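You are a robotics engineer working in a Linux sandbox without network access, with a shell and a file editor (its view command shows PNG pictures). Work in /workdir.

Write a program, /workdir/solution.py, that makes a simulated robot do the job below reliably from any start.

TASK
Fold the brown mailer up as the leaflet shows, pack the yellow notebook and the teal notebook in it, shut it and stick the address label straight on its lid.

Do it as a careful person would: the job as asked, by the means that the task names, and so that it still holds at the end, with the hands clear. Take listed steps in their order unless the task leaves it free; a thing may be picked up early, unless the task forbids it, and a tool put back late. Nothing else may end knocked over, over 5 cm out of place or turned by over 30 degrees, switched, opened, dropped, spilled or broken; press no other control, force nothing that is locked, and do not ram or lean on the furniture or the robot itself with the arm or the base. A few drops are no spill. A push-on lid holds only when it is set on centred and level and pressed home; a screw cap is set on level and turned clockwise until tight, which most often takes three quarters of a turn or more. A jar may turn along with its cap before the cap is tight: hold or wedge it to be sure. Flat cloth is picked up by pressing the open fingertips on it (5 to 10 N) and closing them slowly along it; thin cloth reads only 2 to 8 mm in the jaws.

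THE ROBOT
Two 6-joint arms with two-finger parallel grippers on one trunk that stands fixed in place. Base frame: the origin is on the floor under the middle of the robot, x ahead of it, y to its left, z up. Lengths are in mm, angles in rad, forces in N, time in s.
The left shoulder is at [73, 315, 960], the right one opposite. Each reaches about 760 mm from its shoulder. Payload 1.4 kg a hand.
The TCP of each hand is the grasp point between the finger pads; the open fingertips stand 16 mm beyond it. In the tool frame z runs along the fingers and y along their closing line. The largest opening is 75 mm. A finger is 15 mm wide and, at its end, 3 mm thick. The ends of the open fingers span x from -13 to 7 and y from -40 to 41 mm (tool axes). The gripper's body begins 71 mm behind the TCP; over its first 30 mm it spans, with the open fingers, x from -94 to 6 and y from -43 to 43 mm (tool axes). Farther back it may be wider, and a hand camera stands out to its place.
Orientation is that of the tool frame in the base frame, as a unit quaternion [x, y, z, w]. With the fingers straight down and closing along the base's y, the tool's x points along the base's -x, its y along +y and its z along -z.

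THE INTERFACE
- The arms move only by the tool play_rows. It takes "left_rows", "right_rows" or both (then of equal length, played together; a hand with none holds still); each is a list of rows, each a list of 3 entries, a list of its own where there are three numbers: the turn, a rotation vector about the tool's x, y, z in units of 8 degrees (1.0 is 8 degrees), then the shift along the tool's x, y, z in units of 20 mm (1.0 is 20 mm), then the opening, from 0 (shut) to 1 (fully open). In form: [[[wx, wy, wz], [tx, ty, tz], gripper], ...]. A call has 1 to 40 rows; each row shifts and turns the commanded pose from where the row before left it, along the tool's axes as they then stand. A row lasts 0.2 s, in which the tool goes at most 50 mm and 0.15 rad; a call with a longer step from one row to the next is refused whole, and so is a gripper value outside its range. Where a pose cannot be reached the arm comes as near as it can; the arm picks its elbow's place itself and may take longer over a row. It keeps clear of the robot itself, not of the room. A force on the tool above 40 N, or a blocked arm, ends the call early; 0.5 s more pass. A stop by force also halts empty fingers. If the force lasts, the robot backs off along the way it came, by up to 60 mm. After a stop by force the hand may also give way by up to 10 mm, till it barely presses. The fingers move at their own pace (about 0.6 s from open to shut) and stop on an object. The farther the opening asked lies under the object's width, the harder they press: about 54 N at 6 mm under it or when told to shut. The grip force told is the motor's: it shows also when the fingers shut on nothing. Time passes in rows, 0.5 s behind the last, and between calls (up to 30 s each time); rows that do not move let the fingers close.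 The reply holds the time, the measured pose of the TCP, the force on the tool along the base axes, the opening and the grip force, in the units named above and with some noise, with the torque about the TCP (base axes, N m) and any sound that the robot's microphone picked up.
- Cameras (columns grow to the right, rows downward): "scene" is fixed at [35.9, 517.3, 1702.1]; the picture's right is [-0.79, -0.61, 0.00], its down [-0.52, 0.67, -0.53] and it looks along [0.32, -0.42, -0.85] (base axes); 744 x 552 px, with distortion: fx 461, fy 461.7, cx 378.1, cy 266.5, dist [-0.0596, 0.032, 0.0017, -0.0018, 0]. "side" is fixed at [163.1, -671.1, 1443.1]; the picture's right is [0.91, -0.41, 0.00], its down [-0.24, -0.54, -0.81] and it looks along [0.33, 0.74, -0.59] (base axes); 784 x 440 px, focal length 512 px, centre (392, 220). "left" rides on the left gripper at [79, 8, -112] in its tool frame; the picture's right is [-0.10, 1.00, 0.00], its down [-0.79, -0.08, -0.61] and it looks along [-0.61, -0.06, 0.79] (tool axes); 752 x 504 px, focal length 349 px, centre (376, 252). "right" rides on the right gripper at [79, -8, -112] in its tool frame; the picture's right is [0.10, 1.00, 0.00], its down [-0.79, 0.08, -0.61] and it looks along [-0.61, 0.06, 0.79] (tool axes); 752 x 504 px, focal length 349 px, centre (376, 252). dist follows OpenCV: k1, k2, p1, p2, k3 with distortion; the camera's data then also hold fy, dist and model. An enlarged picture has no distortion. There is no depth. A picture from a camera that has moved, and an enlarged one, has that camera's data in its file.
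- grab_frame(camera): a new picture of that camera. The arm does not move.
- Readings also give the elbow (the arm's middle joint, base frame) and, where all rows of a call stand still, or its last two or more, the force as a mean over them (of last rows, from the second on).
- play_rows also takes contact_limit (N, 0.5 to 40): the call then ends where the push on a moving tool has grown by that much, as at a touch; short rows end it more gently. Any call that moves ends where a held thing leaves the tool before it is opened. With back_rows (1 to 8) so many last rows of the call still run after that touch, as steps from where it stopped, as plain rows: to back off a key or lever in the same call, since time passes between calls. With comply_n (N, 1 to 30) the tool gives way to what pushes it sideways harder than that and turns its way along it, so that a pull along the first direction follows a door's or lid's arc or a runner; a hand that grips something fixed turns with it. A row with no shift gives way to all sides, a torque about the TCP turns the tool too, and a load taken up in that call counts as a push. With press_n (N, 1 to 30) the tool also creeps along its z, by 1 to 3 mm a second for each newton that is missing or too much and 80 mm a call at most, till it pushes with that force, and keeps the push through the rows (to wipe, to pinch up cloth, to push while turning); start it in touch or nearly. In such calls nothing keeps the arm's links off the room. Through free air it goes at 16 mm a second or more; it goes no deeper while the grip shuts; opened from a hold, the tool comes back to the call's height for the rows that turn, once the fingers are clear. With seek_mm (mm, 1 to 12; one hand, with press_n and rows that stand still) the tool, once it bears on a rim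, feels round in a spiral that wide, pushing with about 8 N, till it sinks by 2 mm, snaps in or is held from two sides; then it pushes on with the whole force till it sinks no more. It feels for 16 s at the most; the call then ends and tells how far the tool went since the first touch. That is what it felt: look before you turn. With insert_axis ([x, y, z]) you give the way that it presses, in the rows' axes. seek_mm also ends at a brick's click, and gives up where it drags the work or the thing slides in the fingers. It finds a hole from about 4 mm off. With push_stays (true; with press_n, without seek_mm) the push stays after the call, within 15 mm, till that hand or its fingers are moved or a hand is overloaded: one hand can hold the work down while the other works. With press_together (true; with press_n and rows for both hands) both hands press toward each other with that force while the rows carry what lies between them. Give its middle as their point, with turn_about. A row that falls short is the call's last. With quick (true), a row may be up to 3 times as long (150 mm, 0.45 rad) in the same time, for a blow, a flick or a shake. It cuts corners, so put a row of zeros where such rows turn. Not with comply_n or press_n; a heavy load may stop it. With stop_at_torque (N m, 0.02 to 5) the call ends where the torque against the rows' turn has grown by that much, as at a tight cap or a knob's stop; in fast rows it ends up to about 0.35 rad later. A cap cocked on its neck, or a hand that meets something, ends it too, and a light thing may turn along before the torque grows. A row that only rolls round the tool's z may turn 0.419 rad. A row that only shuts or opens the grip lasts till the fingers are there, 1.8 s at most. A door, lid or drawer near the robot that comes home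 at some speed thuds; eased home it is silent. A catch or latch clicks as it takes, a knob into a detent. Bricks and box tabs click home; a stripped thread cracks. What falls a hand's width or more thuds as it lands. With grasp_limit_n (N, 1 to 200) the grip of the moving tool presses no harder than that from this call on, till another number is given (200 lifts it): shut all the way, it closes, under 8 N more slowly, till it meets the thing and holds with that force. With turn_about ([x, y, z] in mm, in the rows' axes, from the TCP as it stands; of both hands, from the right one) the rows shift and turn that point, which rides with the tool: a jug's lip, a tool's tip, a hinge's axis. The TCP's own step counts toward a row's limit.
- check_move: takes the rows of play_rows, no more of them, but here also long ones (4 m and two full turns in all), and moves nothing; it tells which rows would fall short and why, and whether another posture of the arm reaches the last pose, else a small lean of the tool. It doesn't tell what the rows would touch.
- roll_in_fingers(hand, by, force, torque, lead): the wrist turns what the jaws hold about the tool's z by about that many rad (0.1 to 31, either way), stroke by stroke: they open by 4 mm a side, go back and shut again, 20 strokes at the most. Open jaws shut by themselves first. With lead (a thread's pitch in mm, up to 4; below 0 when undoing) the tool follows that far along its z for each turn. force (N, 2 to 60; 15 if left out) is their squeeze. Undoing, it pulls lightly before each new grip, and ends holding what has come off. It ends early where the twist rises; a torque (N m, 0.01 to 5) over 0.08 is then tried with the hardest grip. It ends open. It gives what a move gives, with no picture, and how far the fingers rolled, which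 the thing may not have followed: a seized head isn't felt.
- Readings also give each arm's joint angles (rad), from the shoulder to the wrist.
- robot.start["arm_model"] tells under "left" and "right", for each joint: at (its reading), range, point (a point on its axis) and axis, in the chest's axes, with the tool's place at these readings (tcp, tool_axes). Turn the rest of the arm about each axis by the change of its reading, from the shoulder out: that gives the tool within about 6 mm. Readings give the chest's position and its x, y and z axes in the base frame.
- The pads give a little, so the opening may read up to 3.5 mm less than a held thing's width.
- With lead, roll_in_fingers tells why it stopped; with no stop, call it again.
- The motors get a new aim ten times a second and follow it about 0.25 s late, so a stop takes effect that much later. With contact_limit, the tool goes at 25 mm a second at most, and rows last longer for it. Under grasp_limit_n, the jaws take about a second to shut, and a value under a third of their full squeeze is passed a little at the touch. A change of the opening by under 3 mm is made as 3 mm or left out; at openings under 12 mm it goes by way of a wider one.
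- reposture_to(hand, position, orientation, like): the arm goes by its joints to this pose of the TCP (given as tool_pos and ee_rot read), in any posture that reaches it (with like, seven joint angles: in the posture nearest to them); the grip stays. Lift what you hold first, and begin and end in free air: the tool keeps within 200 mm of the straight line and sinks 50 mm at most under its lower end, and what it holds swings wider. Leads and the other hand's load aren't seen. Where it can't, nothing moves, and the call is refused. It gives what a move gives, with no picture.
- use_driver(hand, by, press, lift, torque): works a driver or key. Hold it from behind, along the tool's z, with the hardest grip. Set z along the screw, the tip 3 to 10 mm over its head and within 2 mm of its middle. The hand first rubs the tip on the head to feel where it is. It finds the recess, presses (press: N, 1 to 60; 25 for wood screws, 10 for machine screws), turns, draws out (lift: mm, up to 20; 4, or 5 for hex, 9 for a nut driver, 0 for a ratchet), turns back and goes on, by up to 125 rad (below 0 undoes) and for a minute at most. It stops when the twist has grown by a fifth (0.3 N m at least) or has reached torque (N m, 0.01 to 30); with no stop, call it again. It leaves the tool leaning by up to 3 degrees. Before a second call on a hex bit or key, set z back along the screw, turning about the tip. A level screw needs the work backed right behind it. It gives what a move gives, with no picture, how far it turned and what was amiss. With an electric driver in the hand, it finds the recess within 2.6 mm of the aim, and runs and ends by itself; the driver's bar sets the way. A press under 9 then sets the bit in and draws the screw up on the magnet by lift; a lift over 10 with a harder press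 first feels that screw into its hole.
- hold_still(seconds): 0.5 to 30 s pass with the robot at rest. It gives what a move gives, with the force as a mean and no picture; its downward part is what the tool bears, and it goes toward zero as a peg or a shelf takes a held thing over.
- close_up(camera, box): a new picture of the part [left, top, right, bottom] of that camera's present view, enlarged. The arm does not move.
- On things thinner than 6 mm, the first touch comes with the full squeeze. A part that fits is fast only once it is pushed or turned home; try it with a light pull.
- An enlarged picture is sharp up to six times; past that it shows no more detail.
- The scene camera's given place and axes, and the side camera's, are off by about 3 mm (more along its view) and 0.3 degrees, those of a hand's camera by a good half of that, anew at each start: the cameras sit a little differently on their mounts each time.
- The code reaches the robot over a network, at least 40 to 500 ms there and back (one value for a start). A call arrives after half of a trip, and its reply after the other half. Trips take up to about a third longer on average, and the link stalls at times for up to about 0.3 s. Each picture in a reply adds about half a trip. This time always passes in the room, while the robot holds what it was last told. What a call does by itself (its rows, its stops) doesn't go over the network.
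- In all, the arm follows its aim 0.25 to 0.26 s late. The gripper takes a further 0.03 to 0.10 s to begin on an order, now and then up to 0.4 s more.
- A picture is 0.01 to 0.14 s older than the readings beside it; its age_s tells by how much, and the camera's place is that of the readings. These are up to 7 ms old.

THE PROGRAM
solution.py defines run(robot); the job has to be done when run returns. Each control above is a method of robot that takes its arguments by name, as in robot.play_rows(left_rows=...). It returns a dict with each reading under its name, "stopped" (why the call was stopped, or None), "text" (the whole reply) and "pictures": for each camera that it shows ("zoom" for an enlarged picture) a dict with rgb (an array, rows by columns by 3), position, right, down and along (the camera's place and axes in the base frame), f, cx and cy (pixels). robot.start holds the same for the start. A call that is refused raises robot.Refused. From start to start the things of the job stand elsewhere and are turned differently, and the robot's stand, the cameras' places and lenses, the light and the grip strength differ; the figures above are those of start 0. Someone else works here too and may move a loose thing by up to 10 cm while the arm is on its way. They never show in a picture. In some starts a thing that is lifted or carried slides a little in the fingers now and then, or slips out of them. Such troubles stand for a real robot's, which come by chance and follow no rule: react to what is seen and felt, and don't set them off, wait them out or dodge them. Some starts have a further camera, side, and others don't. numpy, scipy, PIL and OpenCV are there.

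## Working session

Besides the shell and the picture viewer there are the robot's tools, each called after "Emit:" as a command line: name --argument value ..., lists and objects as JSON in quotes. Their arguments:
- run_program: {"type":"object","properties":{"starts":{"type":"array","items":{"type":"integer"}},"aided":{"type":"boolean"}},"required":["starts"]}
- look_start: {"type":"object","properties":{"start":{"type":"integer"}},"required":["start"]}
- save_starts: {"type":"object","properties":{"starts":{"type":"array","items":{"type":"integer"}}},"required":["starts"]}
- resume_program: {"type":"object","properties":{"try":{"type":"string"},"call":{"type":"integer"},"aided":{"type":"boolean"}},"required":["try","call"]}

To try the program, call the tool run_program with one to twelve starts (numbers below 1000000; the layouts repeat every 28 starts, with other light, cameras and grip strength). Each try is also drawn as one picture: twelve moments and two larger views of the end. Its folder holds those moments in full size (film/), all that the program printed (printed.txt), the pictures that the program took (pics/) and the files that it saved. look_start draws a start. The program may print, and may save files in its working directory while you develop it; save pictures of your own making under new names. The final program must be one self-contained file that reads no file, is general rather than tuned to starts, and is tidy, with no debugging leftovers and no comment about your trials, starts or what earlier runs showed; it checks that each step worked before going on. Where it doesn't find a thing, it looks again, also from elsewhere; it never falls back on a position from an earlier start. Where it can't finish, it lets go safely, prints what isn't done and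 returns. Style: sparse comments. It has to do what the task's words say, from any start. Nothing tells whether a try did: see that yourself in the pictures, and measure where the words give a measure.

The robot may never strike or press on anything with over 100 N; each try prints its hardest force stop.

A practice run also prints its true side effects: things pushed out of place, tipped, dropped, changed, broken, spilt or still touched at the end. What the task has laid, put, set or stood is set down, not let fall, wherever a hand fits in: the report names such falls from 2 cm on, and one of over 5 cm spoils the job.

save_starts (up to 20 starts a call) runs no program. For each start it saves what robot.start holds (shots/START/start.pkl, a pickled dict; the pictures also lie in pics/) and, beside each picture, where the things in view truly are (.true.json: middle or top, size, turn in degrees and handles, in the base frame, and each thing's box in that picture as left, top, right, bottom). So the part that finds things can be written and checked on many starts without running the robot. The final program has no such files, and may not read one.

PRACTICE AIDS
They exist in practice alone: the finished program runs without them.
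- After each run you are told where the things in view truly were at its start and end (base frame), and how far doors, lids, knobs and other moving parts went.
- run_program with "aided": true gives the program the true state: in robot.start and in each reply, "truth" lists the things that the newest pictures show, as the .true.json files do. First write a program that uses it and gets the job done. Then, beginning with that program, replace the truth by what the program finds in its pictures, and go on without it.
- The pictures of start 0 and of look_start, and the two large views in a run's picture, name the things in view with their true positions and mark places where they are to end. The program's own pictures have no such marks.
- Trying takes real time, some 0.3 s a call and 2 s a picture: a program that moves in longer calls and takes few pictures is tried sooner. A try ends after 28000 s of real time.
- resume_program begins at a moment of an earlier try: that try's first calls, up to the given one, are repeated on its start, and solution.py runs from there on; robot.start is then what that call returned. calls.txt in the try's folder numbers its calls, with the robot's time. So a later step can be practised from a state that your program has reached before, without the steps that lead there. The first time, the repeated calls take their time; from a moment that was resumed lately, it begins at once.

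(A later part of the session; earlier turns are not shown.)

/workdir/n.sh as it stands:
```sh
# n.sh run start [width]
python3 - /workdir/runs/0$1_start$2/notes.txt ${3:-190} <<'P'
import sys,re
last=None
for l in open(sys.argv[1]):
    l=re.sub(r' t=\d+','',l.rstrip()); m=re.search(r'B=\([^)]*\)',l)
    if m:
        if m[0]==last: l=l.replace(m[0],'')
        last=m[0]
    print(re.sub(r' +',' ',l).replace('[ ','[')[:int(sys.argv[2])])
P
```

Emit:
run_program --starts '[13,27,26,20,10,18]' --aided true

```text
start 13: the program ran to its end; ended at 825 s after 267 calls; force stops 0; side effects: none; picture: runs/071_start13/film.png
truly, at the start (base frame, mm): brown mailer middle [544.0, -162.0, 761.0], turned 109.0 degrees; yellow notebook middle [426.0, 253.0, 815.0], turned 180.0 degrees; brown mailer inside top [540.0, -163.0, 763.0], turned 109.0 degrees; teal notebook middle [421.0, 197.0, 815.0], turned 180.0 degrees; address label middle [545.0, -441.0, 835.0], turned -120.0 degrees; brown mailer right lid wing middle [345.0, -121.0, 761.0], turned to 0.0 degrees (shut 90.0, open 0.0); brown mailer right back ear middle [422.0, -75.0, 761.0], turned to 0.0 degrees (shut 90.0, open 0.0); sample holder middle [423.0, 225.0, 776.0], turned -95.0 degrees; brown mailer right inner wall middle [485.0, 5.0, 761.0], turned to 0.0 degrees (shut 90.0, open 0.0); brown mailer right wall top middle [494.0, -20.0, 761.0], turned to 0.0 degrees (shut 90.0, open 0.0); brown mailer right outer wall middle [503.0, -46.0, 761.0], turned to 0.0 degrees (shut 90.0, open 0.0); brown mailer left lid wing middle [414.0, -318.0, 761.0], turned to 0.0 degrees (shut 90.0, open 0.0); brown mailer tuck flap middle [305.0, -246.0, 761.0], turned to -0.0 degrees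 (shut 90.0, open 0.0); brown mailer lid middle [382.0, -219.0, 761.0], turned to 0.0 degrees (shut 90.0, open 0.0); brown mailer back wall middle [462.0, -190.0, 761.0], turned to 0.0 degrees (shut 90.0, open 0.0); brown mailer right front ear middle [583.0, -18.0, 761.0], turned to -0.0 degrees (shut 90.0, open 0.0)
truly, at the end (base frame, mm): brown mailer middle [395.0, 21.0, 773.0], turned 130.0 degrees; yellow notebook middle [426.0, 253.0, 815.0], turned 41.0 degrees; brown mailer inside top [392.0, 18.0, 774.0], turned 130.0 degrees; teal notebook middle [421.0, 197.0, 815.0], turned 42.0 degrees; address label middle [545.0, -441.0, 835.0], turned -120.0 degrees; brown mailer tuck flap middle [292.0, -66.0, 912.0], turned to -0.7 degrees (shut 90.0, open 0.0); brown mailer right lid wing middle [236.0, 22.0, 834.0], turned to -1.4 degrees (shut 90.0, open 0.0); brown mailer lid middle [304.0, -57.0, 832.0], turned to 65.9 degrees (shut 90.0, open 0.0); brown mailer front wall middle [458.0, 75.0, 794.0], turned to 13.3 degrees (shut 90.0, open 0.0); brown mailer back wall middle [330.0, -34.0, 767.0], turned to 23.8 degrees (shut 90.0, open 0.0); brown mailer left lid wing middle [371.0, -136.0, 835.0], turned to 1.3 degrees (shut 90.0, open 0.0); brown mailer right outer wall middle [316.0, 114.0, 773.0], turned to 0.6 degrees (shut 90.0, open 0.0); brown mailer left outer wall middle [471.0, -72.0, 783.0], turned to 24.8 degrees (shut 90.0, open 0.0); brown mailer right front ear middle [378.0, 167.0, 794.0], turned to 1.3 degrees (shut 90.0, open 0.0); brown mailer left wall top middle [486.0, -92.0, 794.0], turned to 0.7 degrees (shut 90.0, open 0.0); brown mailer left back ear middle [411.0, -122.0, 780.0], turned to 29.4 degrees (shut 90.0, open 0.0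)
truly, parts that move: brown mailer right lid wing turns from 90 (shut) to 0 (open) degrees: 0 at the start, -1.5 to 0.1 on the way, -1.4 at the end; brown mailer right back ear turns from 90 (shut) to 0 (open) degrees: 0 at the start, -28.4 to 1.7 on the way, 1.4 at the end; brown mailer right inner wall turns from 90 (shut) to 0 (open) degrees: 0 at the start, 0 to 1.2 on the way, 1.2 at the end; brown mailer right wall top turns from 90 (shut) to 0 (open) degrees: 0 at the start, -1.4 to 1.3 on the way, 1.2 at the end; brown mailer right outer wall turns from 90 (shut) to 0 (open) degrees: 0 at the start, -1.2 to 2.2 on the way, 0.6 at the end; brown mailer left lid wing turns from 90 (shut) to 0 (open) degrees: 0 at the start, -1.5 to 10 on the way, 1.3 at the end; brown mailer tuck flap turns from 90 (shut) to 0 (open) degrees: -0 at the start, -4.2 to 4 on the way, -0.7 at the end; brown mailer lid turns from 90 (shut) to 0 (open) degrees: 0 at the start, -0.2 to 136.7 on the way, 65.9 at the end

start 27: the program ran to its end; ended at 1522 s after 578 calls; force stops 0; side effects: none; picture: runs/071_start27/film.png
truly, at the start (base frame, mm): brown mailer middle [442.0, -94.0, 761.0], turned 66.0 degrees; yellow notebook middle [582.0, 235.0, 815.0], turned 180.0 degrees; brown mailer inside top [439.0, -92.0, 763.0], turned 66.0 degrees; teal notebook middle [589.0, 180.0, 815.0], turned 180.0 degrees; address label middle [461.0, -432.0, 835.0], turned -128.0 degrees; brown mailer left back ear middle [315.0, -172.0, 761.0], turned to 0.0 degrees (shut 90.0, open 0.0); brown mailer right lid wing middle [325.0, 71.0, 761.0], turned to 0.0 degrees (shut 90.0, open 0.0); brown mailer left lid wing middle [241.0, -120.0, 761.0], turned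 to 0.0 degrees (shut 90.0, open 0.0); brown mailer tuck flap middle [211.0, 8.0, 761.0], turned to -0.0 degrees (shut 90.0, open 0.0); brown mailer lid middle [285.0, -25.0, 761.0], turned to -0.0 degrees (shut 90.0, open 0.0); brown mailer left outer wall middle [393.0, -206.0, 761.0], turned to 0.0 degrees (shut 90.0, open 0.0); brown mailer left wall top middle [382.0, -231.0, 761.0], turned to 0.0 degrees (shut 90.0, open 0.0); brown mailer back wall middle [363.0, -59.0, 761.0], turned to -0.0 degrees (shut 90.0, open 0.0); brown mailer left inner wall middle [371.0, -256.0, 761.0], turned to 0.0 degrees (shut 90.0, open 0.0); brown mailer right back ear middle [413.0, 52.0, 761.0], turned to 0.0 degrees (shut 90.0, open 0.0); brown mailer left front ear middle [471.0, -240.0, 761.0], turned to -0.0 degrees (shut 90.0, open 0.0)
truly, at the end (base frame, mm): brown mailer middle [411.0, -15.0, 761.0], turned -89.0 degrees; yellow notebook middle [424.0, -18.0, 774.0], turned 1.0 degrees; brown mailer inside top [415.0, -15.0, 763.0], turned -89.0 degrees; teal notebook middle [424.0, -17.0, 767.0], turned 1.0 degrees; address label middle [408.0, -16.0, 809.0], turned -89.0 degrees; label feeder middle [493.0, -457.0, 797.0], turned -128.0 degrees; brown mailer right wall top middle [413.0, -110.0, 810.0], turned to 80.2 degrees (shut 90.0, open 0.0); brown mailer right front ear middle [377.0, -110.0, 785.0], turned to 89.5 degrees (shut 90.0, open 0.0); brown mailer right outer wall middle [413.0, -113.0, 786.0], turned to 89.5 degrees (shut 90.0, open 0.0); brown mailer right inner wall middle [413.0, -106.0, 787.0], turned to 98.8 degrees (shut 90.0, open 0.0); brown mailer right lid wing middle [411.0, -102.0, 790.0], turned to 89.7 degrees (shut 90.0, open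 0.0); brown mailer left wall top middle [410.0, 80.0, 810.0], turned to 83.0 degrees (shut 90.0, open 0.0); brown mailer left front ear middle [374.0, 80.0, 785.0], turned to 89.5 degrees (shut 90.0, open 0.0); brown mailer right back ear middle [447.0, -109.0, 784.0], turned to 89.6 degrees (shut 90.0, open 0.0); brown mailer left outer wall middle [410.0, 84.0, 786.0], turned to 89.4 degrees (shut 90.0, open 0.0); brown mailer left inner wall middle [410.0, 77.0, 787.0], turned to 96.1 degrees (shut 90.0, open 0.0)
truly, parts that move: brown mailer left back ear turns from 90 (shut) to 0 (open) degrees: 0 at the start, -30.8 to 146.3 on the way, 89.6 at the end; brown mailer right lid wing turns from 90 (shut) to 0 (open) degrees: 0 at the start, -2.5 to 152.4 on the way, 89.7 at the end; brown mailer left lid wing turns from 90 (shut) to 0 (open) degrees: 0 at the start, 0 to 152.5 on the way, 90.7 at the end; brown mailer tuck flap turns from 90 (shut) to 0 (open) degrees: -0 at the start, -0.8 to 135.5 on the way, 88.7 at the end; brown mailer lid turns from 90 (shut) to 0 (open) degrees: -0 at the start, -3.1 to 90.8 on the way, 90.8 at the end; brown mailer left outer wall turns from 90 (shut) to 0 (open) degrees: 0 at the start, -0.1 to 90.6 on the way, 89.4 at the end; brown mailer left wall top turns from 90 (shut) to 0 (open) degrees: 0 at the start, 0 to 98.8 on the way, 83 at the end; brown mailer back wall turns from 90 (shut) to 0 (open) degrees: -0 at the start, -0 to 147.3 on the way, 91.3 at the end

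start 26: the program ran to its end; ended at 1160 s after 362 calls; force stops 1, the hardest at 40 N; side effects: none; picture: runs/071_start26/film.png
truly, at the start (base frame, mm): brown mailer middle [468.0, -71.0, 761.0], turned -39.0 degrees; yellow notebook middle [450.0, 269.0, 815.0], turned 0.0 degrees; brown mailer inside top [470.0, -67.0, 763.0], turned -39.0 degrees; teal notebook middle [471.0, 218.0, 815.0], turned 0.0 degrees; address label middle [381.0, -324.0, 835.0], turned -61.0 degrees; brown mailer left front ear middle [319.0, -61.0, 761.0], turned to -0.0 degrees (shut 90.0, open 0.0); brown mailer left inner wall middle [330.0, 40.0, 761.0], turned to 0.0 degrees (shut 90.0, open 0.0); brown mailer left wall top middle [351.0, 23.0, 761.0], turned to 0.0 degrees (shut 90.0, open 0.0); brown mailer left outer wall middle [372.0, 6.0, 761.0], turned to 0.0 degrees (shut 90.0, open 0.0); brown mailer front wall middle [414.0, -138.0, 761.0], turned to 0.0 degrees (shut 90.0, open 0.0); brown mailer left back ear middle [426.0, 73.0, 761.0], turned to 0.0 degrees (shut 90.0, open 0.0); brown mailer left lid wing middle [495.0, 131.0, 761.0], turned to 0.0 degrees (shut 90.0, open 0.0); label feeder middle [417.0, -305.0, 797.0], turned -61.0 degrees; sample holder middle [461.0, 244.0, 776.0], turned -67.0 degrees; brown mailer right front ear middle [510.0, -214.0, 761.0], turned to -0.0 degrees (shut 90.0, open 0.0); brown mailer back wall middle [522.0, -3.0, 761.0], turned to -0.0 degrees (shut 90.0, open 0.0)
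truly, at the end (base frame, mm): brown mailer middle [369.0, 43.0, 761.0], turned -57.0 degrees; yellow notebook middle [455.0, 291.0, 815.0], turned -74.0 degrees; brown mailer inside top [372.0, 45.0, 763.0], turned -57.0 degrees; teal notebook middle [470.0, 237.0, 815.0], turned 147.0 degrees; address label middle [381.0, -324.0, 835.0], turned -61.0 degrees; brown mailer left lid wing middle [370.0, 168.0, 873.0], turned to 0.1 degrees (shut 90.0, open 0.0); brown mailer tuck flap middle [430.0, 82.0, 951.0], turned to 1.4 degrees (shut 90.0, open 0.0); brown mailer lid middle [426.0, 80.0, 870.0], turned to 0.9 degrees (shut 90.0, open 0.0); brown mailer left front ear middle [246.0, 110.0, 784.0], turned to -4.3 degrees (shut 90.0, open 0.0); brown mailer front wall middle [314.0, 8.0, 785.0], turned to 84.6 degrees (shut 90.0, open 0.0); brown mailer left outer wall middle [302.0, 146.0, 762.0], turned to 0.6 degrees (shut 90.0, open 0.0); brown mailer left back ear middle [362.0, 183.0, 784.0], turned to -13.9 degrees (shut 90.0, open 0.0); brown mailer back wall middle [422.0, 77.0, 786.0], turned to 86.1 degrees (shut 90.0, open 0.0); brown mailer left wall top middle [288.0, 169.0, 762.0], turned to 0.0 degrees (shut 90.0, open 0.0); brown mailer left inner wall middle [273.0, 192.0, 762.0], turned to -0.0 degrees (shut 90.0, open 0.0); brown mailer right lid wing middle [483.0, -8.0, 873.0], turned to 0.0 degrees (shut 90.0, open 0.0)
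truly, parts that move: brown mailer left front ear turns from 90 (shut) to 0 (open) degrees: -0 at the start, -16.3 to 0.1 on the way, -4.3 at the end; brown mailer left inner wall turns from 90 (shut) to 0 (open) degrees: 0 at the start, 0 to 0 on the way, -0 at the end; brown mailer left wall top turns from 90 (shut) to 0 (open) degrees: 0 at the start, 0 to 0 on the way, 0 at the end; brown mailer left outer wall turns from 90 (shut) to 0 (open) degrees: 0 at the start, 0 to 0.9 on the way, 0.6 at the end; brown mailer front wall turns from 90 (shut) to 0 (open) degrees: 0 at the start, 0 to 141.9 on the way, 84.6 at the end; brown mailer left back ear turns from 90 (shut) to 0 (open) degrees: 0 at the start, -29.3 to 0.1 on the way, -13.9 at the end; brown mailer left lid wing turns from 90 (shut) to 0 (open) degrees: 0 at the start, 0 to 0.1 on the way, 0.1 at the end; brown mailer right front ear turns from 90 (shut) to 0 (open) degrees: -0 at the start, -16.3 to 149.6 on the way, 86.7 at the end

start 20: the program ran to its end; ended at 1639 s after 571 calls; force stops 0; side effects: none; picture: runs/071_start20/film.png
truly, at the start (base frame, mm): brown mailer middle [528.0, -68.0, 761.0], turned 47.0 degrees; yellow notebook middle [546.0, 218.0, 815.0], turned 0.0 degrees; brown mailer inside top [526.0, -66.0, 763.0], turned 47.0 degrees; teal notebook middle [564.0, 165.0, 815.0], turned 0.0 degrees; address label middle [490.0, -404.0, 835.0], turned -121.0 degrees; brown mailer left back ear middle [383.0, -100.0, 761.0], turned to 0.0 degrees (shut 90.0, open 0.0); brown mailer left lid wing middle [330.0, -27.0, 761.0], turned to 0.0 degrees (shut 90.0, open 0.0); brown mailer left inner wall middle [408.0, -198.0, 761.0], turned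 to 0.0 degrees (shut 90.0, open 0.0); brown mailer tuck flap middle [343.0, 104.0, 761.0], turned to 0.0 degrees (shut 90.0, open 0.0); brown mailer left wall top middle [427.0, -178.0, 761.0], turned to 0.0 degrees (shut 90.0, open 0.0); brown mailer left outer wall middle [445.0, -158.0, 761.0], turned to 0.0 degrees (shut 90.0, open 0.0); brown mailer lid middle [403.0, 48.0, 761.0], turned to -0.0 degrees (shut 90.0, open 0.0); brown mailer back wall middle [465.0, -9.0, 761.0], turned to -0.0 degrees (shut 90.0, open 0.0); brown mailer left front ear middle [508.0, -216.0, 761.0], turned to -0.0 degrees (shut 90.0, open 0.0); brown mailer right lid wing middle [472.0, 126.0, 761.0], turned to 0.0 degrees (shut 90.0, open 0.0); brown mailer front wall middle [592.0, -127.0, 761.0], turned to 0.0 degrees (shut 90.0, open 0.0)
truly, at the end (base frame, mm): brown mailer middle [427.0, -10.0, 761.0], turned -93.0 degrees; yellow notebook middle [439.0, -2.0, 774.0], turned -3.0 degrees; brown mailer inside top [431.0, -10.0, 763.0], turned -93.0 degrees; teal notebook middle [439.0, -10.0, 767.0], turned -3.0 degrees; address label middle [427.0, -10.0, 809.0], turned -92.0 degrees; label feeder middle [525.0, -425.0, 797.0], turned -121.0 degrees; brown mailer right wall top middle [422.0, -105.0, 810.0], turned to 84.9 degrees (shut 90.0, open 0.0); brown mailer right front ear middle [387.0, -103.0, 785.0], turned to 89.5 degrees (shut 90.0, open 0.0); brown mailer right outer wall middle [422.0, -108.0, 786.0], turned to 89.4 degrees (shut 90.0, open 0.0); brown mailer right inner wall middle [422.0, -101.0, 787.0], turned to 94.2 degrees (shut 90.0, open 0.0); brown mailer right lid wing middle [421.0, -96.0, 790.0], turned to 91.6 degrees (shut 90.0, open 0.0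); brown mailer left wall top middle [431.0, 85.0, 810.0], turned to 79.8 degrees (shut 90.0, open 0.0); brown mailer left front ear middle [396.0, 87.0, 785.0], turned to 89.5 degrees (shut 90.0, open 0.0); brown mailer right back ear middle [457.0, -106.0, 784.0], turned to 89.6 degrees (shut 90.0, open 0.0); brown mailer left outer wall middle [431.0, 89.0, 786.0], turned to 89.5 degrees (shut 90.0, open 0.0); brown mailer left inner wall middle [431.0, 81.0, 787.0], turned to 99.2 degrees (shut 90.0, open 0.0)
truly, parts that move: brown mailer left back ear turns from 90 (shut) to 0 (open) degrees: 0 at the start, -30 to 144.5 on the way, 89.6 at the end; brown mailer left lid wing turns from 90 (shut) to 0 (open) degrees: 0 at the start, 0 to 154.9 on the way, 92.1 at the end; brown mailer left inner wall turns from 90 (shut) to 0 (open) degrees: 0 at the start, -0.5 to 110.6 on the way, 99.2 at the end; brown mailer tuck flap turns from 90 (shut) to 0 (open) degrees: 0 at the start, 0 to 144.7 on the way, 88.6 at the end; brown mailer left wall top turns from 90 (shut) to 0 (open) degrees: 0 at the start, -0.2 to 98.8 on the way, 79.8 at the end; brown mailer left outer wall turns from 90 (shut) to 0 (open) degrees: 0 at the start, -0.1 to 90.6 on the way, 89.5 at the end; brown mailer lid turns from 90 (shut) to 0 (open) degrees: -0 at the start, -1.5 to 90.8 on the way, 90.8 at the end; brown mailer back wall turns from 90 (shut) to 0 (open) degrees: -0 at the start, -0 to 147.1 on the way, 91.3 at the end

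start 10: the program ran to its end; ended at 1043 s after 370 calls; force stops 0; side effects: none; picture: runs/071_start10/film.png
truly, at the start (base frame, mm): brown mailer middle [351.0, 180.0, 761.0], turned -70.0 degrees; yellow notebook middle [329.0, 475.0, 815.0], turned 180.0 degrees; brown mailer inside top [355.0, 182.0, 763.0], turned -70.0 degrees; teal notebook middle [309.0, 423.0, 815.0], turned 180.0 degrees; address label middle [291.0, -187.0, 835.0], turned -93.0 degrees; brown mailer right front ear middle [314.0, 36.0, 761.0], turned to -0.0 degrees (shut 90.0, open 0.0); brown mailer left inner wall middle [289.0, 346.0, 761.0], turned to 0.0 degrees (shut 90.0, open 0.0); brown mailer left wall top middle [299.0, 321.0, 761.0], turned to 0.0 degrees (shut 90.0, open 0.0); brown mailer left outer wall middle [308.0, 295.0, 761.0], turned to 0.0 degrees (shut 90.0, open 0.0); brown mailer left front ear middle [228.0, 265.0, 761.0], turned to -0.0 degrees (shut 90.0, open 0.0); sample holder middle [319.0, 449.0, 776.0], turned -112.0 degrees; brown mailer front wall middle [270.0, 150.0, 761.0], turned to 0.0 degrees (shut 90.0, open 0.0); brown mailer right outer wall middle [394.0, 65.0, 761.0], turned to 0.0 degrees (shut 90.0, open 0.0); brown mailer right wall top middle [403.0, 40.0, 761.0], turned to 0.0 degrees (shut 90.0, open 0.0); brown mailer left back ear middle [388.0, 325.0, 761.0], turned to 0.0 degrees (shut 90.0, open 0.0); brown mailer right inner wall middle [413.0, 15.0, 761.0], turned to 0.0 degrees (shut 90.0, open 0.0)
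truly, at the end (base frame, mm): brown mailer middle [439.0, 156.0, 761.0], turned -76.0 degrees; yellow notebook middle [329.0, 477.0, 815.0], turned 54.0 degrees; brown mailer inside top [443.0, 157.0, 763.0], turned -76.0 degrees; teal notebook middle [309.0, 424.0, 815.0], turned 53.0 degrees; address label middle [291.0, -187.0, 835.0], turned -93.0 degrees; brown mailer right lid wing middle [548.0, 75.0, 870.0], turned to 0.3 degrees (shut 90.0, open 0.0); brown mailer tuck flap middle [539.0, 180.0, 947.0], turned to 1.0 degrees (shut 90.0, open 0.0); brown mailer right front ear middle [427.0, 52.0, 786.0], turned to 84.5 degrees (shut 90.0, open 0.0); brown mailer lid middle [522.0, 176.0, 868.0], turned to -0.2 degrees (shut 90.0, open 0.0); brown mailer right back ear middle [502.0, 72.0, 790.0], turned to 85.8 degrees (shut 90.0, open 0.0); sample holder middle [319.0, 450.0, 776.0], turned -111.0 degrees; brown mailer front wall middle [377.0, 141.0, 785.0], turned to 85.4 degrees (shut 90.0, open 0.0); brown mailer left front ear middle [344.0, 258.0, 784.0], turned to -8.2 degrees (shut 90.0, open 0.0); brown mailer right outer wall middle [469.0, 37.0, 762.0], turned to 0.0 degrees (shut 90.0, open 0.0); brown mailer left lid wing middle [498.0, 278.0, 870.0], turned to 0.1 degrees (shut 90.0, open 0.0); brown mailer right wall top middle [475.0, 11.0, 762.0], turned to 0.4 degrees (shut 90.0, open 0.0)
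truly, parts that move: brown mailer right front ear turns from 90 (shut) to 0 (open) degrees: -0 at the start, -20.8 to 145.3 on the way, 84.5 at the end; brown mailer left inner wall turns from 90 (shut) to 0 (open) degrees: 0 at the start, 0 to 0 on the way, 0 at the end; brown mailer left wall top turns from 90 (shut) to 0 (open) degrees: 0 at the start, 0 to 0 on the way, 0 at the end; brown mailer left outer wall turns from 90 (shut) to 0 (open) degrees: 0 at the start, 0 to 0.4 on the way, 0.3 at the end; brown mailer left front ear turns from 90 (shut) to 0 (open) degrees: -0 at the start, -20.8 to 0.1 on the way, -8.2 at the end; brown mailer front wall turns from 90 (shut) to 0 (open) degrees: 0 at the start, 0 to 143.5 on the way, 85.4 at the end; brown mailer right outer wall turns from 90 (shut) to 0 (open) degrees: 0 at the start, -0.1 to 0.2 on the way, 0 at the end; brown mailer right wall top turns from 90 (shut) to 0 (open) degrees: 0 at the start, 0 to 0.5 on the way, 0.4 at the end

start 18: the program ran to its end; ended at 734 s after 269 calls; force stops 1, the hardest at 63 N; side effects: none; picture: runs/071_start18/film.png
truly, at the start (base frame, mm): brown mailer middle [458.0, 233.0, 761.0], turned -157.0 degrees; yellow notebook middle [471.0, 473.0, 815.0], turned 0.0 degrees; brown mailer inside top [460.0, 230.0, 763.0], turned -157.0 degrees; teal notebook middle [500.0, 425.0, 815.0], turned 0.0 degrees; address label middle [375.0, -206.0, 835.0], turned -108.0 degrees; brown mailer right back ear middle [379.0, 107.0, 761.0], turned to 0.0 degrees (shut 90.0, open 0.0); brown mailer right inner wall middle [296.0, 164.0, 761.0], turned to 0.0 degrees (shut 90.0, open 0.0); brown mailer right lid wing middle [430.0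, 32.0, 761.0], turned to 0.0 degrees (shut 90.0, open 0.0); brown mailer front wall middle [425.0, 313.0, 761.0], turned to 0.0 degrees (shut 90.0, open 0.0); sample holder middle [485.0, 449.0, 776.0], turned -58.0 degrees; brown mailer right front ear middle [312.0, 264.0, 761.0], turned to -0.0 degrees (shut 90.0, open 0.0); brown mailer right wall top middle [320.0, 175.0, 761.0], turned to 0.0 degrees (shut 90.0, open 0.0); brown mailer right outer wall middle [345.0, 186.0, 761.0], turned to 0.0 degrees (shut 90.0, open 0.0); brown mailer left front ear middle [538.0, 359.0, 761.0], turned to -0.0 degrees (shut 90.0, open 0.0); label feeder middle [413.0, -218.0, 797.0], turned -108.0 degrees; brown mailer lid middle [525.0, 75.0, 761.0], turned to -0.0 degrees (shut 90.0, open 0.0)
truly, at the end (base frame, mm): brown mailer middle [426.0, 174.0, 762.0], turned 170.0 degrees; yellow notebook middle [471.0, 473.0, 815.0], turned 0.0 degrees; brown mailer inside top [425.0, 170.0, 763.0], turned 170.0 degrees; teal notebook middle [500.0, 425.0, 815.0], turned 0.0 degrees; address label middle [375.0, -206.0, 835.0], turned -108.0 degrees; brown mailer right lid wing middle [308.0, 104.0, 859.0], turned to 0.0 degrees (shut 90.0, open 0.0); brown mailer tuck flap middle [412.0, 96.0, 937.0], turned to 1.5 degrees (shut 90.0, open 0.0); brown mailer right back ear middle [291.0, 116.0, 776.0], turned to -4.4 degrees (shut 90.0, open 0.0); brown mailer lid middle [410.0, 86.0, 856.0], turned to 51.5 degrees (shut 90.0, open 0.0); brown mailer right inner wall middle [251.0, 204.0, 762.0], turned to -0.0 degrees (shut 90.0, open 0.0); brown mailer right wall top middle [278.0, 200.0, 762.0], turned to -0.0 degrees (shut 90.0, open 0.0); brown mailer right outer wall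 middle [305.0, 195.0, 762.0], turned to 0.7 degrees (shut 90.0, open 0.0); brown mailer back wall middle [412.0, 96.0, 779.0], turned to 45.2 degrees (shut 90.0, open 0.0); brown mailer right front ear middle [319.0, 279.0, 767.0], turned to 0.1 degrees (shut 90.0, open 0.0); label feeder middle [413.0, -218.0, 797.0], turned -108.0 degrees; brown mailer left lid wing middle [513.0, 69.0, 859.0], turned to 0.1 degrees (shut 90.0, open 0.0)
truly, parts that move: brown mailer right back ear turns from 90 (shut) to 0 (open) degrees: 0 at the start, -26.7 to 0 on the way, -4.4 at the end; brown mailer right inner wall turns from 90 (shut) to 0 (open) degrees: 0 at the start, 0 to 0 on the way, -0 at the end; brown mailer right lid wing turns from 90 (shut) to 0 (open) degrees: 0 at the start, 0 to 0 on the way, 0 at the end; brown mailer front wall turns from 90 (shut) to 0 (open) degrees: 0 at the start, 0 to 39.6 on the way, 13.1 at the end; brown mailer right front ear turns from 90 (shut) to 0 (open) degrees: -0 at the start, -0 to 0.1 on the way, 0.1 at the end; brown mailer right wall top turns from 90 (shut) to 0 (open) degrees: 0 at the start, 0 to 0 on the way, -0 at the end; brown mailer right outer wall turns from 90 (shut) to 0 (open) degrees: 0 at the start, 0 to 1.3 on the way, 0.7 at the end; brown mailer left front ear turns from 90 (shut) to 0 (open) degrees: -0 at the start, -0 to 0.1 on the way, 0.1 at the end
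```

```bash
cd /workdir; bash n.sh 71 13 180 | sed -n 28,75p | cut -c1-180; echo ......; bash n.sh 71 18 180 | awk '/fold the back wall 0/{f=1} f' | head -50 | cut -c1-180
```

```text
settle [419.3 -16. 157.5] 30 -> None 20 11
fit left [-11.1 -33.6 95.7 52. 5.3] 20.0
glance 88/100 x+2.2 y+1.7 tuck+2.7
pried #103 B=(418.6,-16.8,157.6) lid=6 back=6 |r e=[0.6 -5.8 0.1] F=[-0.5 -5.3 1.2] w=75
pried #107 B=(418.8,-16.8,157.6) tuck=3 lid=14 back=26 |r e=[1.5 -7.6 0.1] F=[-0.8 -1.7 0.2] w=75
look q=0.92 n=413 risc err: x+2.1 #112 B=(418.6,-16.8,157.6) tuck=1 lid=-0 back=8
under #114 |r e=[-0.2 2.1 -2.3] F=[-0.4 0.4 2.8] w=0 |l e=[2. -3. -8.6] F=[-0.1 2. -15.8] w=0
sweep 29 lag 0 rho 201/200 R 1.3 #115 lid=9 back=22
sweep 50 lag 0 rho 196/195 R 1.4 #116 tuck=3 lid=14 back=39
sweep 71 lag -0 rho 185/185 R 1.5 #117 lid=13 back=60
sweep 92 lag -1 rho 167/159 R 1.4 #118 tuck=2 lid=11 back=84
sweep 110 lag 1 rho 127/128 R 1.1 #119 B=(418.3,-16.7,157.7) lid=9 back=102
slid #120 lid=2 back=115 |r e=[-0.7 -7.1 3.1] F=[-0.4 -2.4 -3.9] w=0
sweep 128 lag -4 rho 47/40 R 5.0 #121 back=128
sweep 146 lag 5 rho 48/40 R 4.7 #122 bearR=-5 back=138
sweep 155 lag 11 rho 48/40 R 5.1 #123 bearR=-14 back=142
sweep 155 lag 9 rho 48/40 R 5.9 #124 bearR=-19 back=143
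sweep 155 lag 9 rho 49/40 R 6.7 #125 B=(418.6,-16.8,157.6) bearR=-22
sweep 155 lag 8 rho 49/40 R 7.4 #126 bearR=-24 back=145
sweep 155 lag 7 rho 49/40 R 8.1 #127 bearR=-28 back=146
over #128 |r e=[-1.6 -3.5 5.1] F=[-0.2 -4.3 -10.2] w=0 |l e=[2.3 -3. -9.2] F=[-0.2 1.9 -15.6] w=0
look q=0.89 n=593 lesi err: x+1.5 y+1.2 back-3.0 lid+3.3 wingR+2.8 wingL+1.9 #135 B=(418.5,-16.9,157.4) bearR=-13 back=87 bearL=-13
== fold the front wall 0 #136 real=398 cpu=30
settle [420.1 -15.7 157.4] 30 -> [400 -15 170] 20 15
resync right 1 [11.7 -22.3 36.2]
glance 124/174 x-1.1 y+3.1 back-4.6 wingL+2.5
dragged 1.0 to [400. -15. 170.] #142 B=(376.0,-23.5,161.2) lid=96 back=45 bearL=0 |r e=[11.8 -37.8 -3.2] F=[-0.1 5.7 -15.3] w=74
resync right 1 [-7.7 21.9 -25.3]
look q=0.38 n=417 risi err: x+0.9 y+1.4 back+26.8 lid-34.3 tuck+77.5 bearR-18.0 wingR-5.0 wingL-7.2 #147 B=(372.1,-17.3,161.4) lid=72 back=40
resync right 2 [-1.5 -1.2 -5.5]
look q=0.22 n=574 risiri err: x+3.1 y+10.1 front+36.8 back+61.6 lid-97.6 tuck+84.8 fearR+98.8 bearR-23.2 outerR-19.5 topR+35.6 wingR-15.9 outerL-6.8 wingL+6.6 #150 B=(372.2,-17.4,1
resync right 3 [-2.6 -0.2 -2.3]
look q=0.36 n=580 siriri err: y+1.1 back+21.2 lid-38.0 tuck+59.2 bearR-21.6 topR-4.3 innerR+5.6 wingR+65.2 bearL-10.1 wingL+14.1 #152 bearL=-5
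look q=0.78 n=429 ririri err: tuck+2.6 fearR-1.9 topR-9.3 innerR+9.1 #154 B=(372.1,-17.3,161.4)
settle [373. -16.7 161.4] 210 -> [400 -15 170] 21 19
dragged 1.0 to [400. -15. 170.] #158 B=(336.3,-47.7,161.7) lid=88 back=44 front=13 |l e=[39.8 7.3 -33.4] F=[0.4 0.4 -2.6] w=75
look q=0.75 n=402 lesi err: x+0.9 y+1.2 lid+19.3 fearL+80.0 innerL+3.1 #162 B=(335.3,-48.6,161.4) lid=72 back=41
settle [336.2 -47.4 161.1] 1459 -> [400 -15 170] 23 26
dragged 0.0 to [400. -15. 170.] #165 B=(352.4,-61.9,163.4) lid=91 back=30 |l e=[-0.4 -34.8 -38.2] F=[-0.4 0.3 -1.4] w=75
look q=0.72 n=402 lesi err: x+2.3 y+1.7 lid+19.3 fearL+80.5 innerL+2.6 #169 B=(352.8,-61.5,163.8 z762 t1) lid=72 back=40
settle [355.1 -59.8 163.4] 604 -> [400 -15 170] 22 28
dragged 0.0 to [400. -15. 170.] #172 B=(389.2,-45.6,165.7) lid=92 back=49 bearL=-6 |l e=[7.4 -37.9 -37.6] F=[-0.2 -0. 0.3] w=75
look q=0.70 n=364 lesi err: x+0.9 lid+19.2 topR-9.3 innerR+9.0 #176 B=(389.3,-45.1,165.6) lid=72 back=40
settle [390.2 -45.8 165.4] 60 -> [400 -15 170] 20 30
dragged 0.0 to [400. -15. 170.] #179 B=(390.2,-55.9,166.5) lid=104 back=31 bearL=-3 |l e=[22.7 -43. -39.1] F=[-0.3 -0.6 -0.4] w=75
look q=0.75 n=390 lesi err: x+0.9 lid+19.2 fearL+82.6 #183 lid=72 back=40
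settle [391.2 -55.3 166. ] 61 -> [400 -15 170] 21 32
dragged 0.0 to [400. -15. 170.] #186 B=(389.0,-55.9,167.1) lid=97 back=42 bearL=-4 |l e=[25.1 -44.2 -40.1] F=[-0.1 -0.2 0.4] w=75
......
== fold the back wall 0 #126 real=327 cpu=37
settle [412.7 181.9 169.1] 37 -> None 27 68
fit left [-16.3 -32.8 95.3 52.1 2.7] 20.0
glance 91/98
pried #135 B=(411.9,183.1,168.9) lid=5 back=5 |r e=[-0.7 -4.1 0.1] F=[0. -6.1 1.3] w=75
pried #139 lid=0 back=-0 tuck=1 |r e=[-5.9 -23.9 3.1] F=[0.3 -0. -0.2] w=75
look q=0.89 n=460 risi err: #144 
pried #148 B=(411.9,183.5,169.1) lid=6 back=5 |r e=[-0.4 -4. 1.3] F=[-0.2 -6.7 -0.3] w=75
pried #152 B=(411.9,184.0,168.9) lid=18 back=22 tuck=3 |r e=[-0.3 -3.6 -0.7] F=[0.2 -3.2 -0.7] w=75
look q=0.91 n=418 risc err: #157 B=(411.9,183.7,169.1) lid=5 back=6 tuck=1
under #159 |r e=[0.2 3.3 -0.6] F=[0.1 -0.7 0. ] w=0 |l e=[1.7 -4.5 -5.6] F=[0.6 2.7 -16. ] w=0
sweep 31 lag 0 rho 201/199 R 1.3 #160 lid=15 back=20
sweep 52 lag 0 rho 194/195 R 1.4 #161 lid=21 back=36 tuck=3
sweep 73 lag -1 rho 185/183 R 1.4 #162 lid=22 back=56
sweep 94 lag -1 rho 168/155 R 1.2 #163 back=80 tuck=2
sweep 110 lag 0 rho 132/128 R 0.8 #164 lid=19 back=98
slid #165 lid=12 back=122 |r e=[-0.1 -15.9 10.6] F=[-0.1 -0.2 -3.6] w=0
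sweep 128 lag -6 rho 58/40 R 5.0 #166 back=132
sweep 148 lag 10 rho 58/40 R 4.5 #167 bearR=-5 back=137
sweep 151 lag 12 rho 59/40 R 5.4 #168 bearR=-10 lid=8 back=140
sweep 153 lag 13 rho 58/40 R 6.3 #169 bearR=-14 lid=6 back=142
sweep 155 lag 14 rho 60/40 R 7.3 #170 bearR=-17 lid=5 back=143 tuck=0
sweep 155 lag 13 rho 60/40 R 8.5 #171 bearR=-20 lid=3 back=144
sweep 155 lag 12 rho 59/40 R 9.5 #172 bearR=-24 lid=2 back=145
over #173 bearR=-27 |r e=[-0. -7.6 12.4] F=[-1. -4.5 -11.4] w=0 |l e=[1.8 -4.7 -5.8] F=[0.5 2.7 -15.9] w=0
look q=0.86 n=448 lesc err: #180 B=(412.0,183.7,169.1) bearR=-12 lid=7 back=87 bearL=-12
== fold the front wall 0 #181 real=508 cpu=45
settle [411.8 183. 169.1] 37 -> None 27 237
fit right [52.8 8.5 204.7 22.2 1.7] 14.5
resync right 52 [0. 6.4 1.9]
glance 88/91 x+3.0 y-2.0 back-4.3
 [186] stopped in r .. ow 1 (right hand): the arm was blocked (hand on something outside); the commanded pose is now the measured one
Trying again to fold the front wall: stopped in row 1 (right hand): the arm was blocked (hand on something outside); the commanded pose is now the measured one.
resync left 3 [-3.3 0.8 -3.3]
resync right 1 [4.2 3.1 5.5]
look q=0.93 n=379 lesc err: x+1.1 y-1.5 #196 B=(413.6,179.8,169.8) back=82
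== fold the front wall 1 #196 real=566 cpu=61
settle [414.7 178.3 169.7] 42 -> None 32 377
fit right [56.9 4. 214.6 18.7 -2.3] 14.7
resync right 2 [-0.8 2.1 3.7]
 [200] stopped in r .. w 14 (right hand): the arm was blocked (hand on something outside); the commanded pose is now the measured one
Trying again to fold the front wall: stopped in row 14 (right hand): the arm was blocked (hand on something outside); the commanded pose is now the measured one.
resync left 3 [-0.7 -0.7 -1.8]
resync right 1 [3.3 1.7 5. ]
look q=0.86 n=414 lesc err: #210 B=(413.5,176.9,170.0) back=80
== fold the front wall 2 #210 real=622 cpu=77
settle [414. 176.9 170.2] 48 -> [415 180 170] 37 402
resync left 1 [33.5 -25.8 37.7]
 [213] stopped in r .. ol passed its limit at 63 N (the readings are from after the stop); the commanded pose is now the measured one
Trying again to fold the front wall: stopped in row 4 (left hand): the force on the tool passed its limit at 63 N (the readings are from after the stop); the commanded pose is now 
```

```bash
cd /workdir; grep -h -E 'pinched|^under' runs/071_start*/notes.txt | sed 's/B=([^)]*)//' | cut -c1-150; grep -E '^==|Trying|STUCK' runs/071_start{26,10}/notes.txt | sed 's/runs.071_start//; s/.notes.txt//' | cut -c1-170
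```

```text
pinched 0.0 #105  front=26 |l e=[ 1.3  0.1 -5.9] F=[ -0.5   1.9 -17.8] w=55
under #144   |r e=[0.5 2.7 0.6] F=[0.1 0.1 1.9] w=0 |l e=[ 4.1 -2.1 -4.2] F=[ -0.5   1.5 -14.9] w=0
pinched 0.0 #261  innerR=11 |r e=[-1.9 -3.2 -6.6] F=[ -1.2   0.1 -20.7] w=56
pinched 9.1 #88  front=38 |l e=[ 3.5  1.4 -7.3] F=[ -0.5   1.6 -19.1] w=55
under #114   |r e=[-0.2  2.1 -2.3] F=[-0.4  0.4  2.8] w=0 |l e=[ 2.  -3.  -8.6] F=[ -0.1   2.  -15.8] w=0
pinched 9.7 #120  front=40 |l e=[ 1.1  1.3 -3.3] F=[ -0.7   1.6 -19. ] w=57
under #159   |r e=[ 0.2  3.3 -0.6] F=[ 0.1 -0.7  0. ] w=0 |l e=[ 1.7 -4.5 -5.6] F=[  0.6   2.7 -16. ] w=0
pinched 8.9 #92  front=41 |r e=[-0.4  2.7 -2.9] F=[  1.2   1.7 -19. ] w=61
under #119   |l e=[-0.4  2.7  0. ] F=[0.1 0.2 1.2] w=0 |r e=[-0.4 -2.4 -6.3] F=[ -0.8   1.5 -15.2] w=0
pinched 6.9 #184  topR=11 innerR=36 |r e=[-3.2 -6.3 -1.7] F=[ -1.6   1.2 -19.6] w=63
under #220   |r e=[ 2.6 -2.1 -2. ] F=[-3.7 -0.2 -0.9] w=0 |l e=[-6.1 -2.2 -4.8] F=[  2.   -0.6 -17.7] w=0
pinched 0.1 #261   |l e=[-1.  -1.8 -5.7] F=[  1.6  -0.  -20.7] w=54
pinched 5.5 #270  innerL=30 topL=14 lid=-1 |l e=[ 1.3 -3.3 -4.5] F=[  1.3   0.1 -19.9] w=61
under #304   |l e=[-1.5 -1.7  0.3] F=[ 3.9  0.3 -2.1] w=0 |r e=[ 2.4 -5.9 -3. ] F=[ -3.    0.7 -20.5] w=0
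pinched 9.1 #100  front=40 |r e=[-2.5  2.5 -5.6] F=[  0.5   2.2 -17.7] w=58
under #139   |l e=[1.7 1.8 0.3] F=[-0.5 -0.7 -2.8] w=0 |r e=[-0.6 -3.4 -7.1] F=[ -0.7   2.2 -15.3] w=0
pinched 0.1 #211   |r e=[-0.  -3.3 -6.3] F=[ -3.1  -0.3 -18.9] w=55
pinched 7.8 #221  topR=7 innerR=45 |r e=[-5.3 -6.3 -4.9] F=[ -1.6   0.6 -19.3] w=61
under #255  topR=0 |r e=[ 2.6 -3.8 -1.3] F=[-4.1  0.1 -1.2] w=0 |l e=[-6.7 -0.3 -4.6] F=[  1.4  -0.7 -15.7] w=0
pinched 0.1 #100  front=12 |r e=[-4.9  0.8 -9.3] F=[ -0.    2.5 -17.1] w=49
under #139   |l e=[-0.4  2.4 -0.7] F=[-0.1  0.4  1. ] w=0 |r e=[-5.9 -1.6 -8.9] F=[ -0.3   0.6 -13.9] w=0
pinched 5.5 #208  topR=11 innerR=39 |r e=[-0.5 -5.9 -6.7] F=[ -2.4   0.4 -18.2] w=58
under #252   |r e=[ 2.5 -6.  -2.2] F=[-4.5  0.6 -1.2] w=0 |l e=[-4.5 -4.3 -4.7] F=[  2.4   0.1 -17.9] w=0
pinched 5.7 #302  lid=-0 topL=11 innerL=35 |l e=[ 0.2 -3.9 -3.2] F=[  1.7   0.2 -19.5] w=59
under #337   |l e=[-1.4 -2.4  1. ] F=[ 5.2  0.9 -4.7] w=0 |r e=[  1.3 -11.8  -8.1] F=[ -0.6  -0.3 -16. ] w=0
26:== find the things 0 #0 t=0 real=0 cpu=1
26:== lift the front wall 0 #67 t=161 real=153 cpu=17
26:== fold the back wall 0 #106 t=323 real=391 cpu=36
26:== fold the front wall 0 #161 t=490 real=617 cpu=48
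26:== lift a side flap 0 #197 t=605 real=751 cpu=68
26:== lift a side flap 1 #217 t=673 real=840 cpu=87
26:== fold a side wall 0 #228 t=720 real=895 cpu=101
26:Trying again to fold a side wall: stopped in row 4 (left hand): the force on the tool passed its limit at 40 N (the readings are from after the stop); the commanded po
26:== fold a side wall 1 #285 t=886 real=1140 cpu=117
26:Trying again to fold a side wall: the inner wall does not go down.
26:== fold a side wall 2 #305 t=957 real=1222 cpu=135
26:Trying again to fold a side wall: the inner wall does not go down.
26:== fold a side wall 3 #324 t=1020 real=1292 cpu=145
26:Trying again to fold a side wall: the inner wall does not go down.
26:== fold a side wall 4 #343 t=1087 real=1364 cpu=161
26:Trying again to fold a side wall: the inner wall does not go down.
26:STUCK could not fold a side wall
10:== find the things 0 #0 t=0 real=0 cpu=1
10:== lift the front wall 0 #66 t=150 real=140 cpu=20
10:== fold the back wall 0 #111 t=309 real=383 cpu=31
10:== fold the front wall 0 #166 t=453 real=578 cpu=39
10:Trying again to fold the front wall: the finger has slipped along the flap.
10:== fold the front wall 1 #211 t=567 real=708 cpu=52
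10:== lift a side flap 0 #246 t=666 real=814 cpu=60
10:== fold a side wall 0 #268 t=739 real=903 cpu=78
10:Trying again to fold a side wall: there is no room for the right hand.
10:== fold a side wall 1 #306 t=851 real=1043 cpu=94
10:Trying again to fold a side wall: there is no room for the right hand.
10:== fold a side wall 2 #322 t=896 real=1086 cpu=100
10:Trying again to fold a side wall: there is no room for the right hand.
10:== fold a side wall 3 #338 t=945 real=1134 cpu=106
10:Trying again to fold a side wall: there is no room for the right hand.
10:== fold a side wall 4 #354 t=996 real=1181 cpu=113
10:Trying again to fold a side wall: there is no room for the right hand.
10:STUCK could not fold a side wall
```

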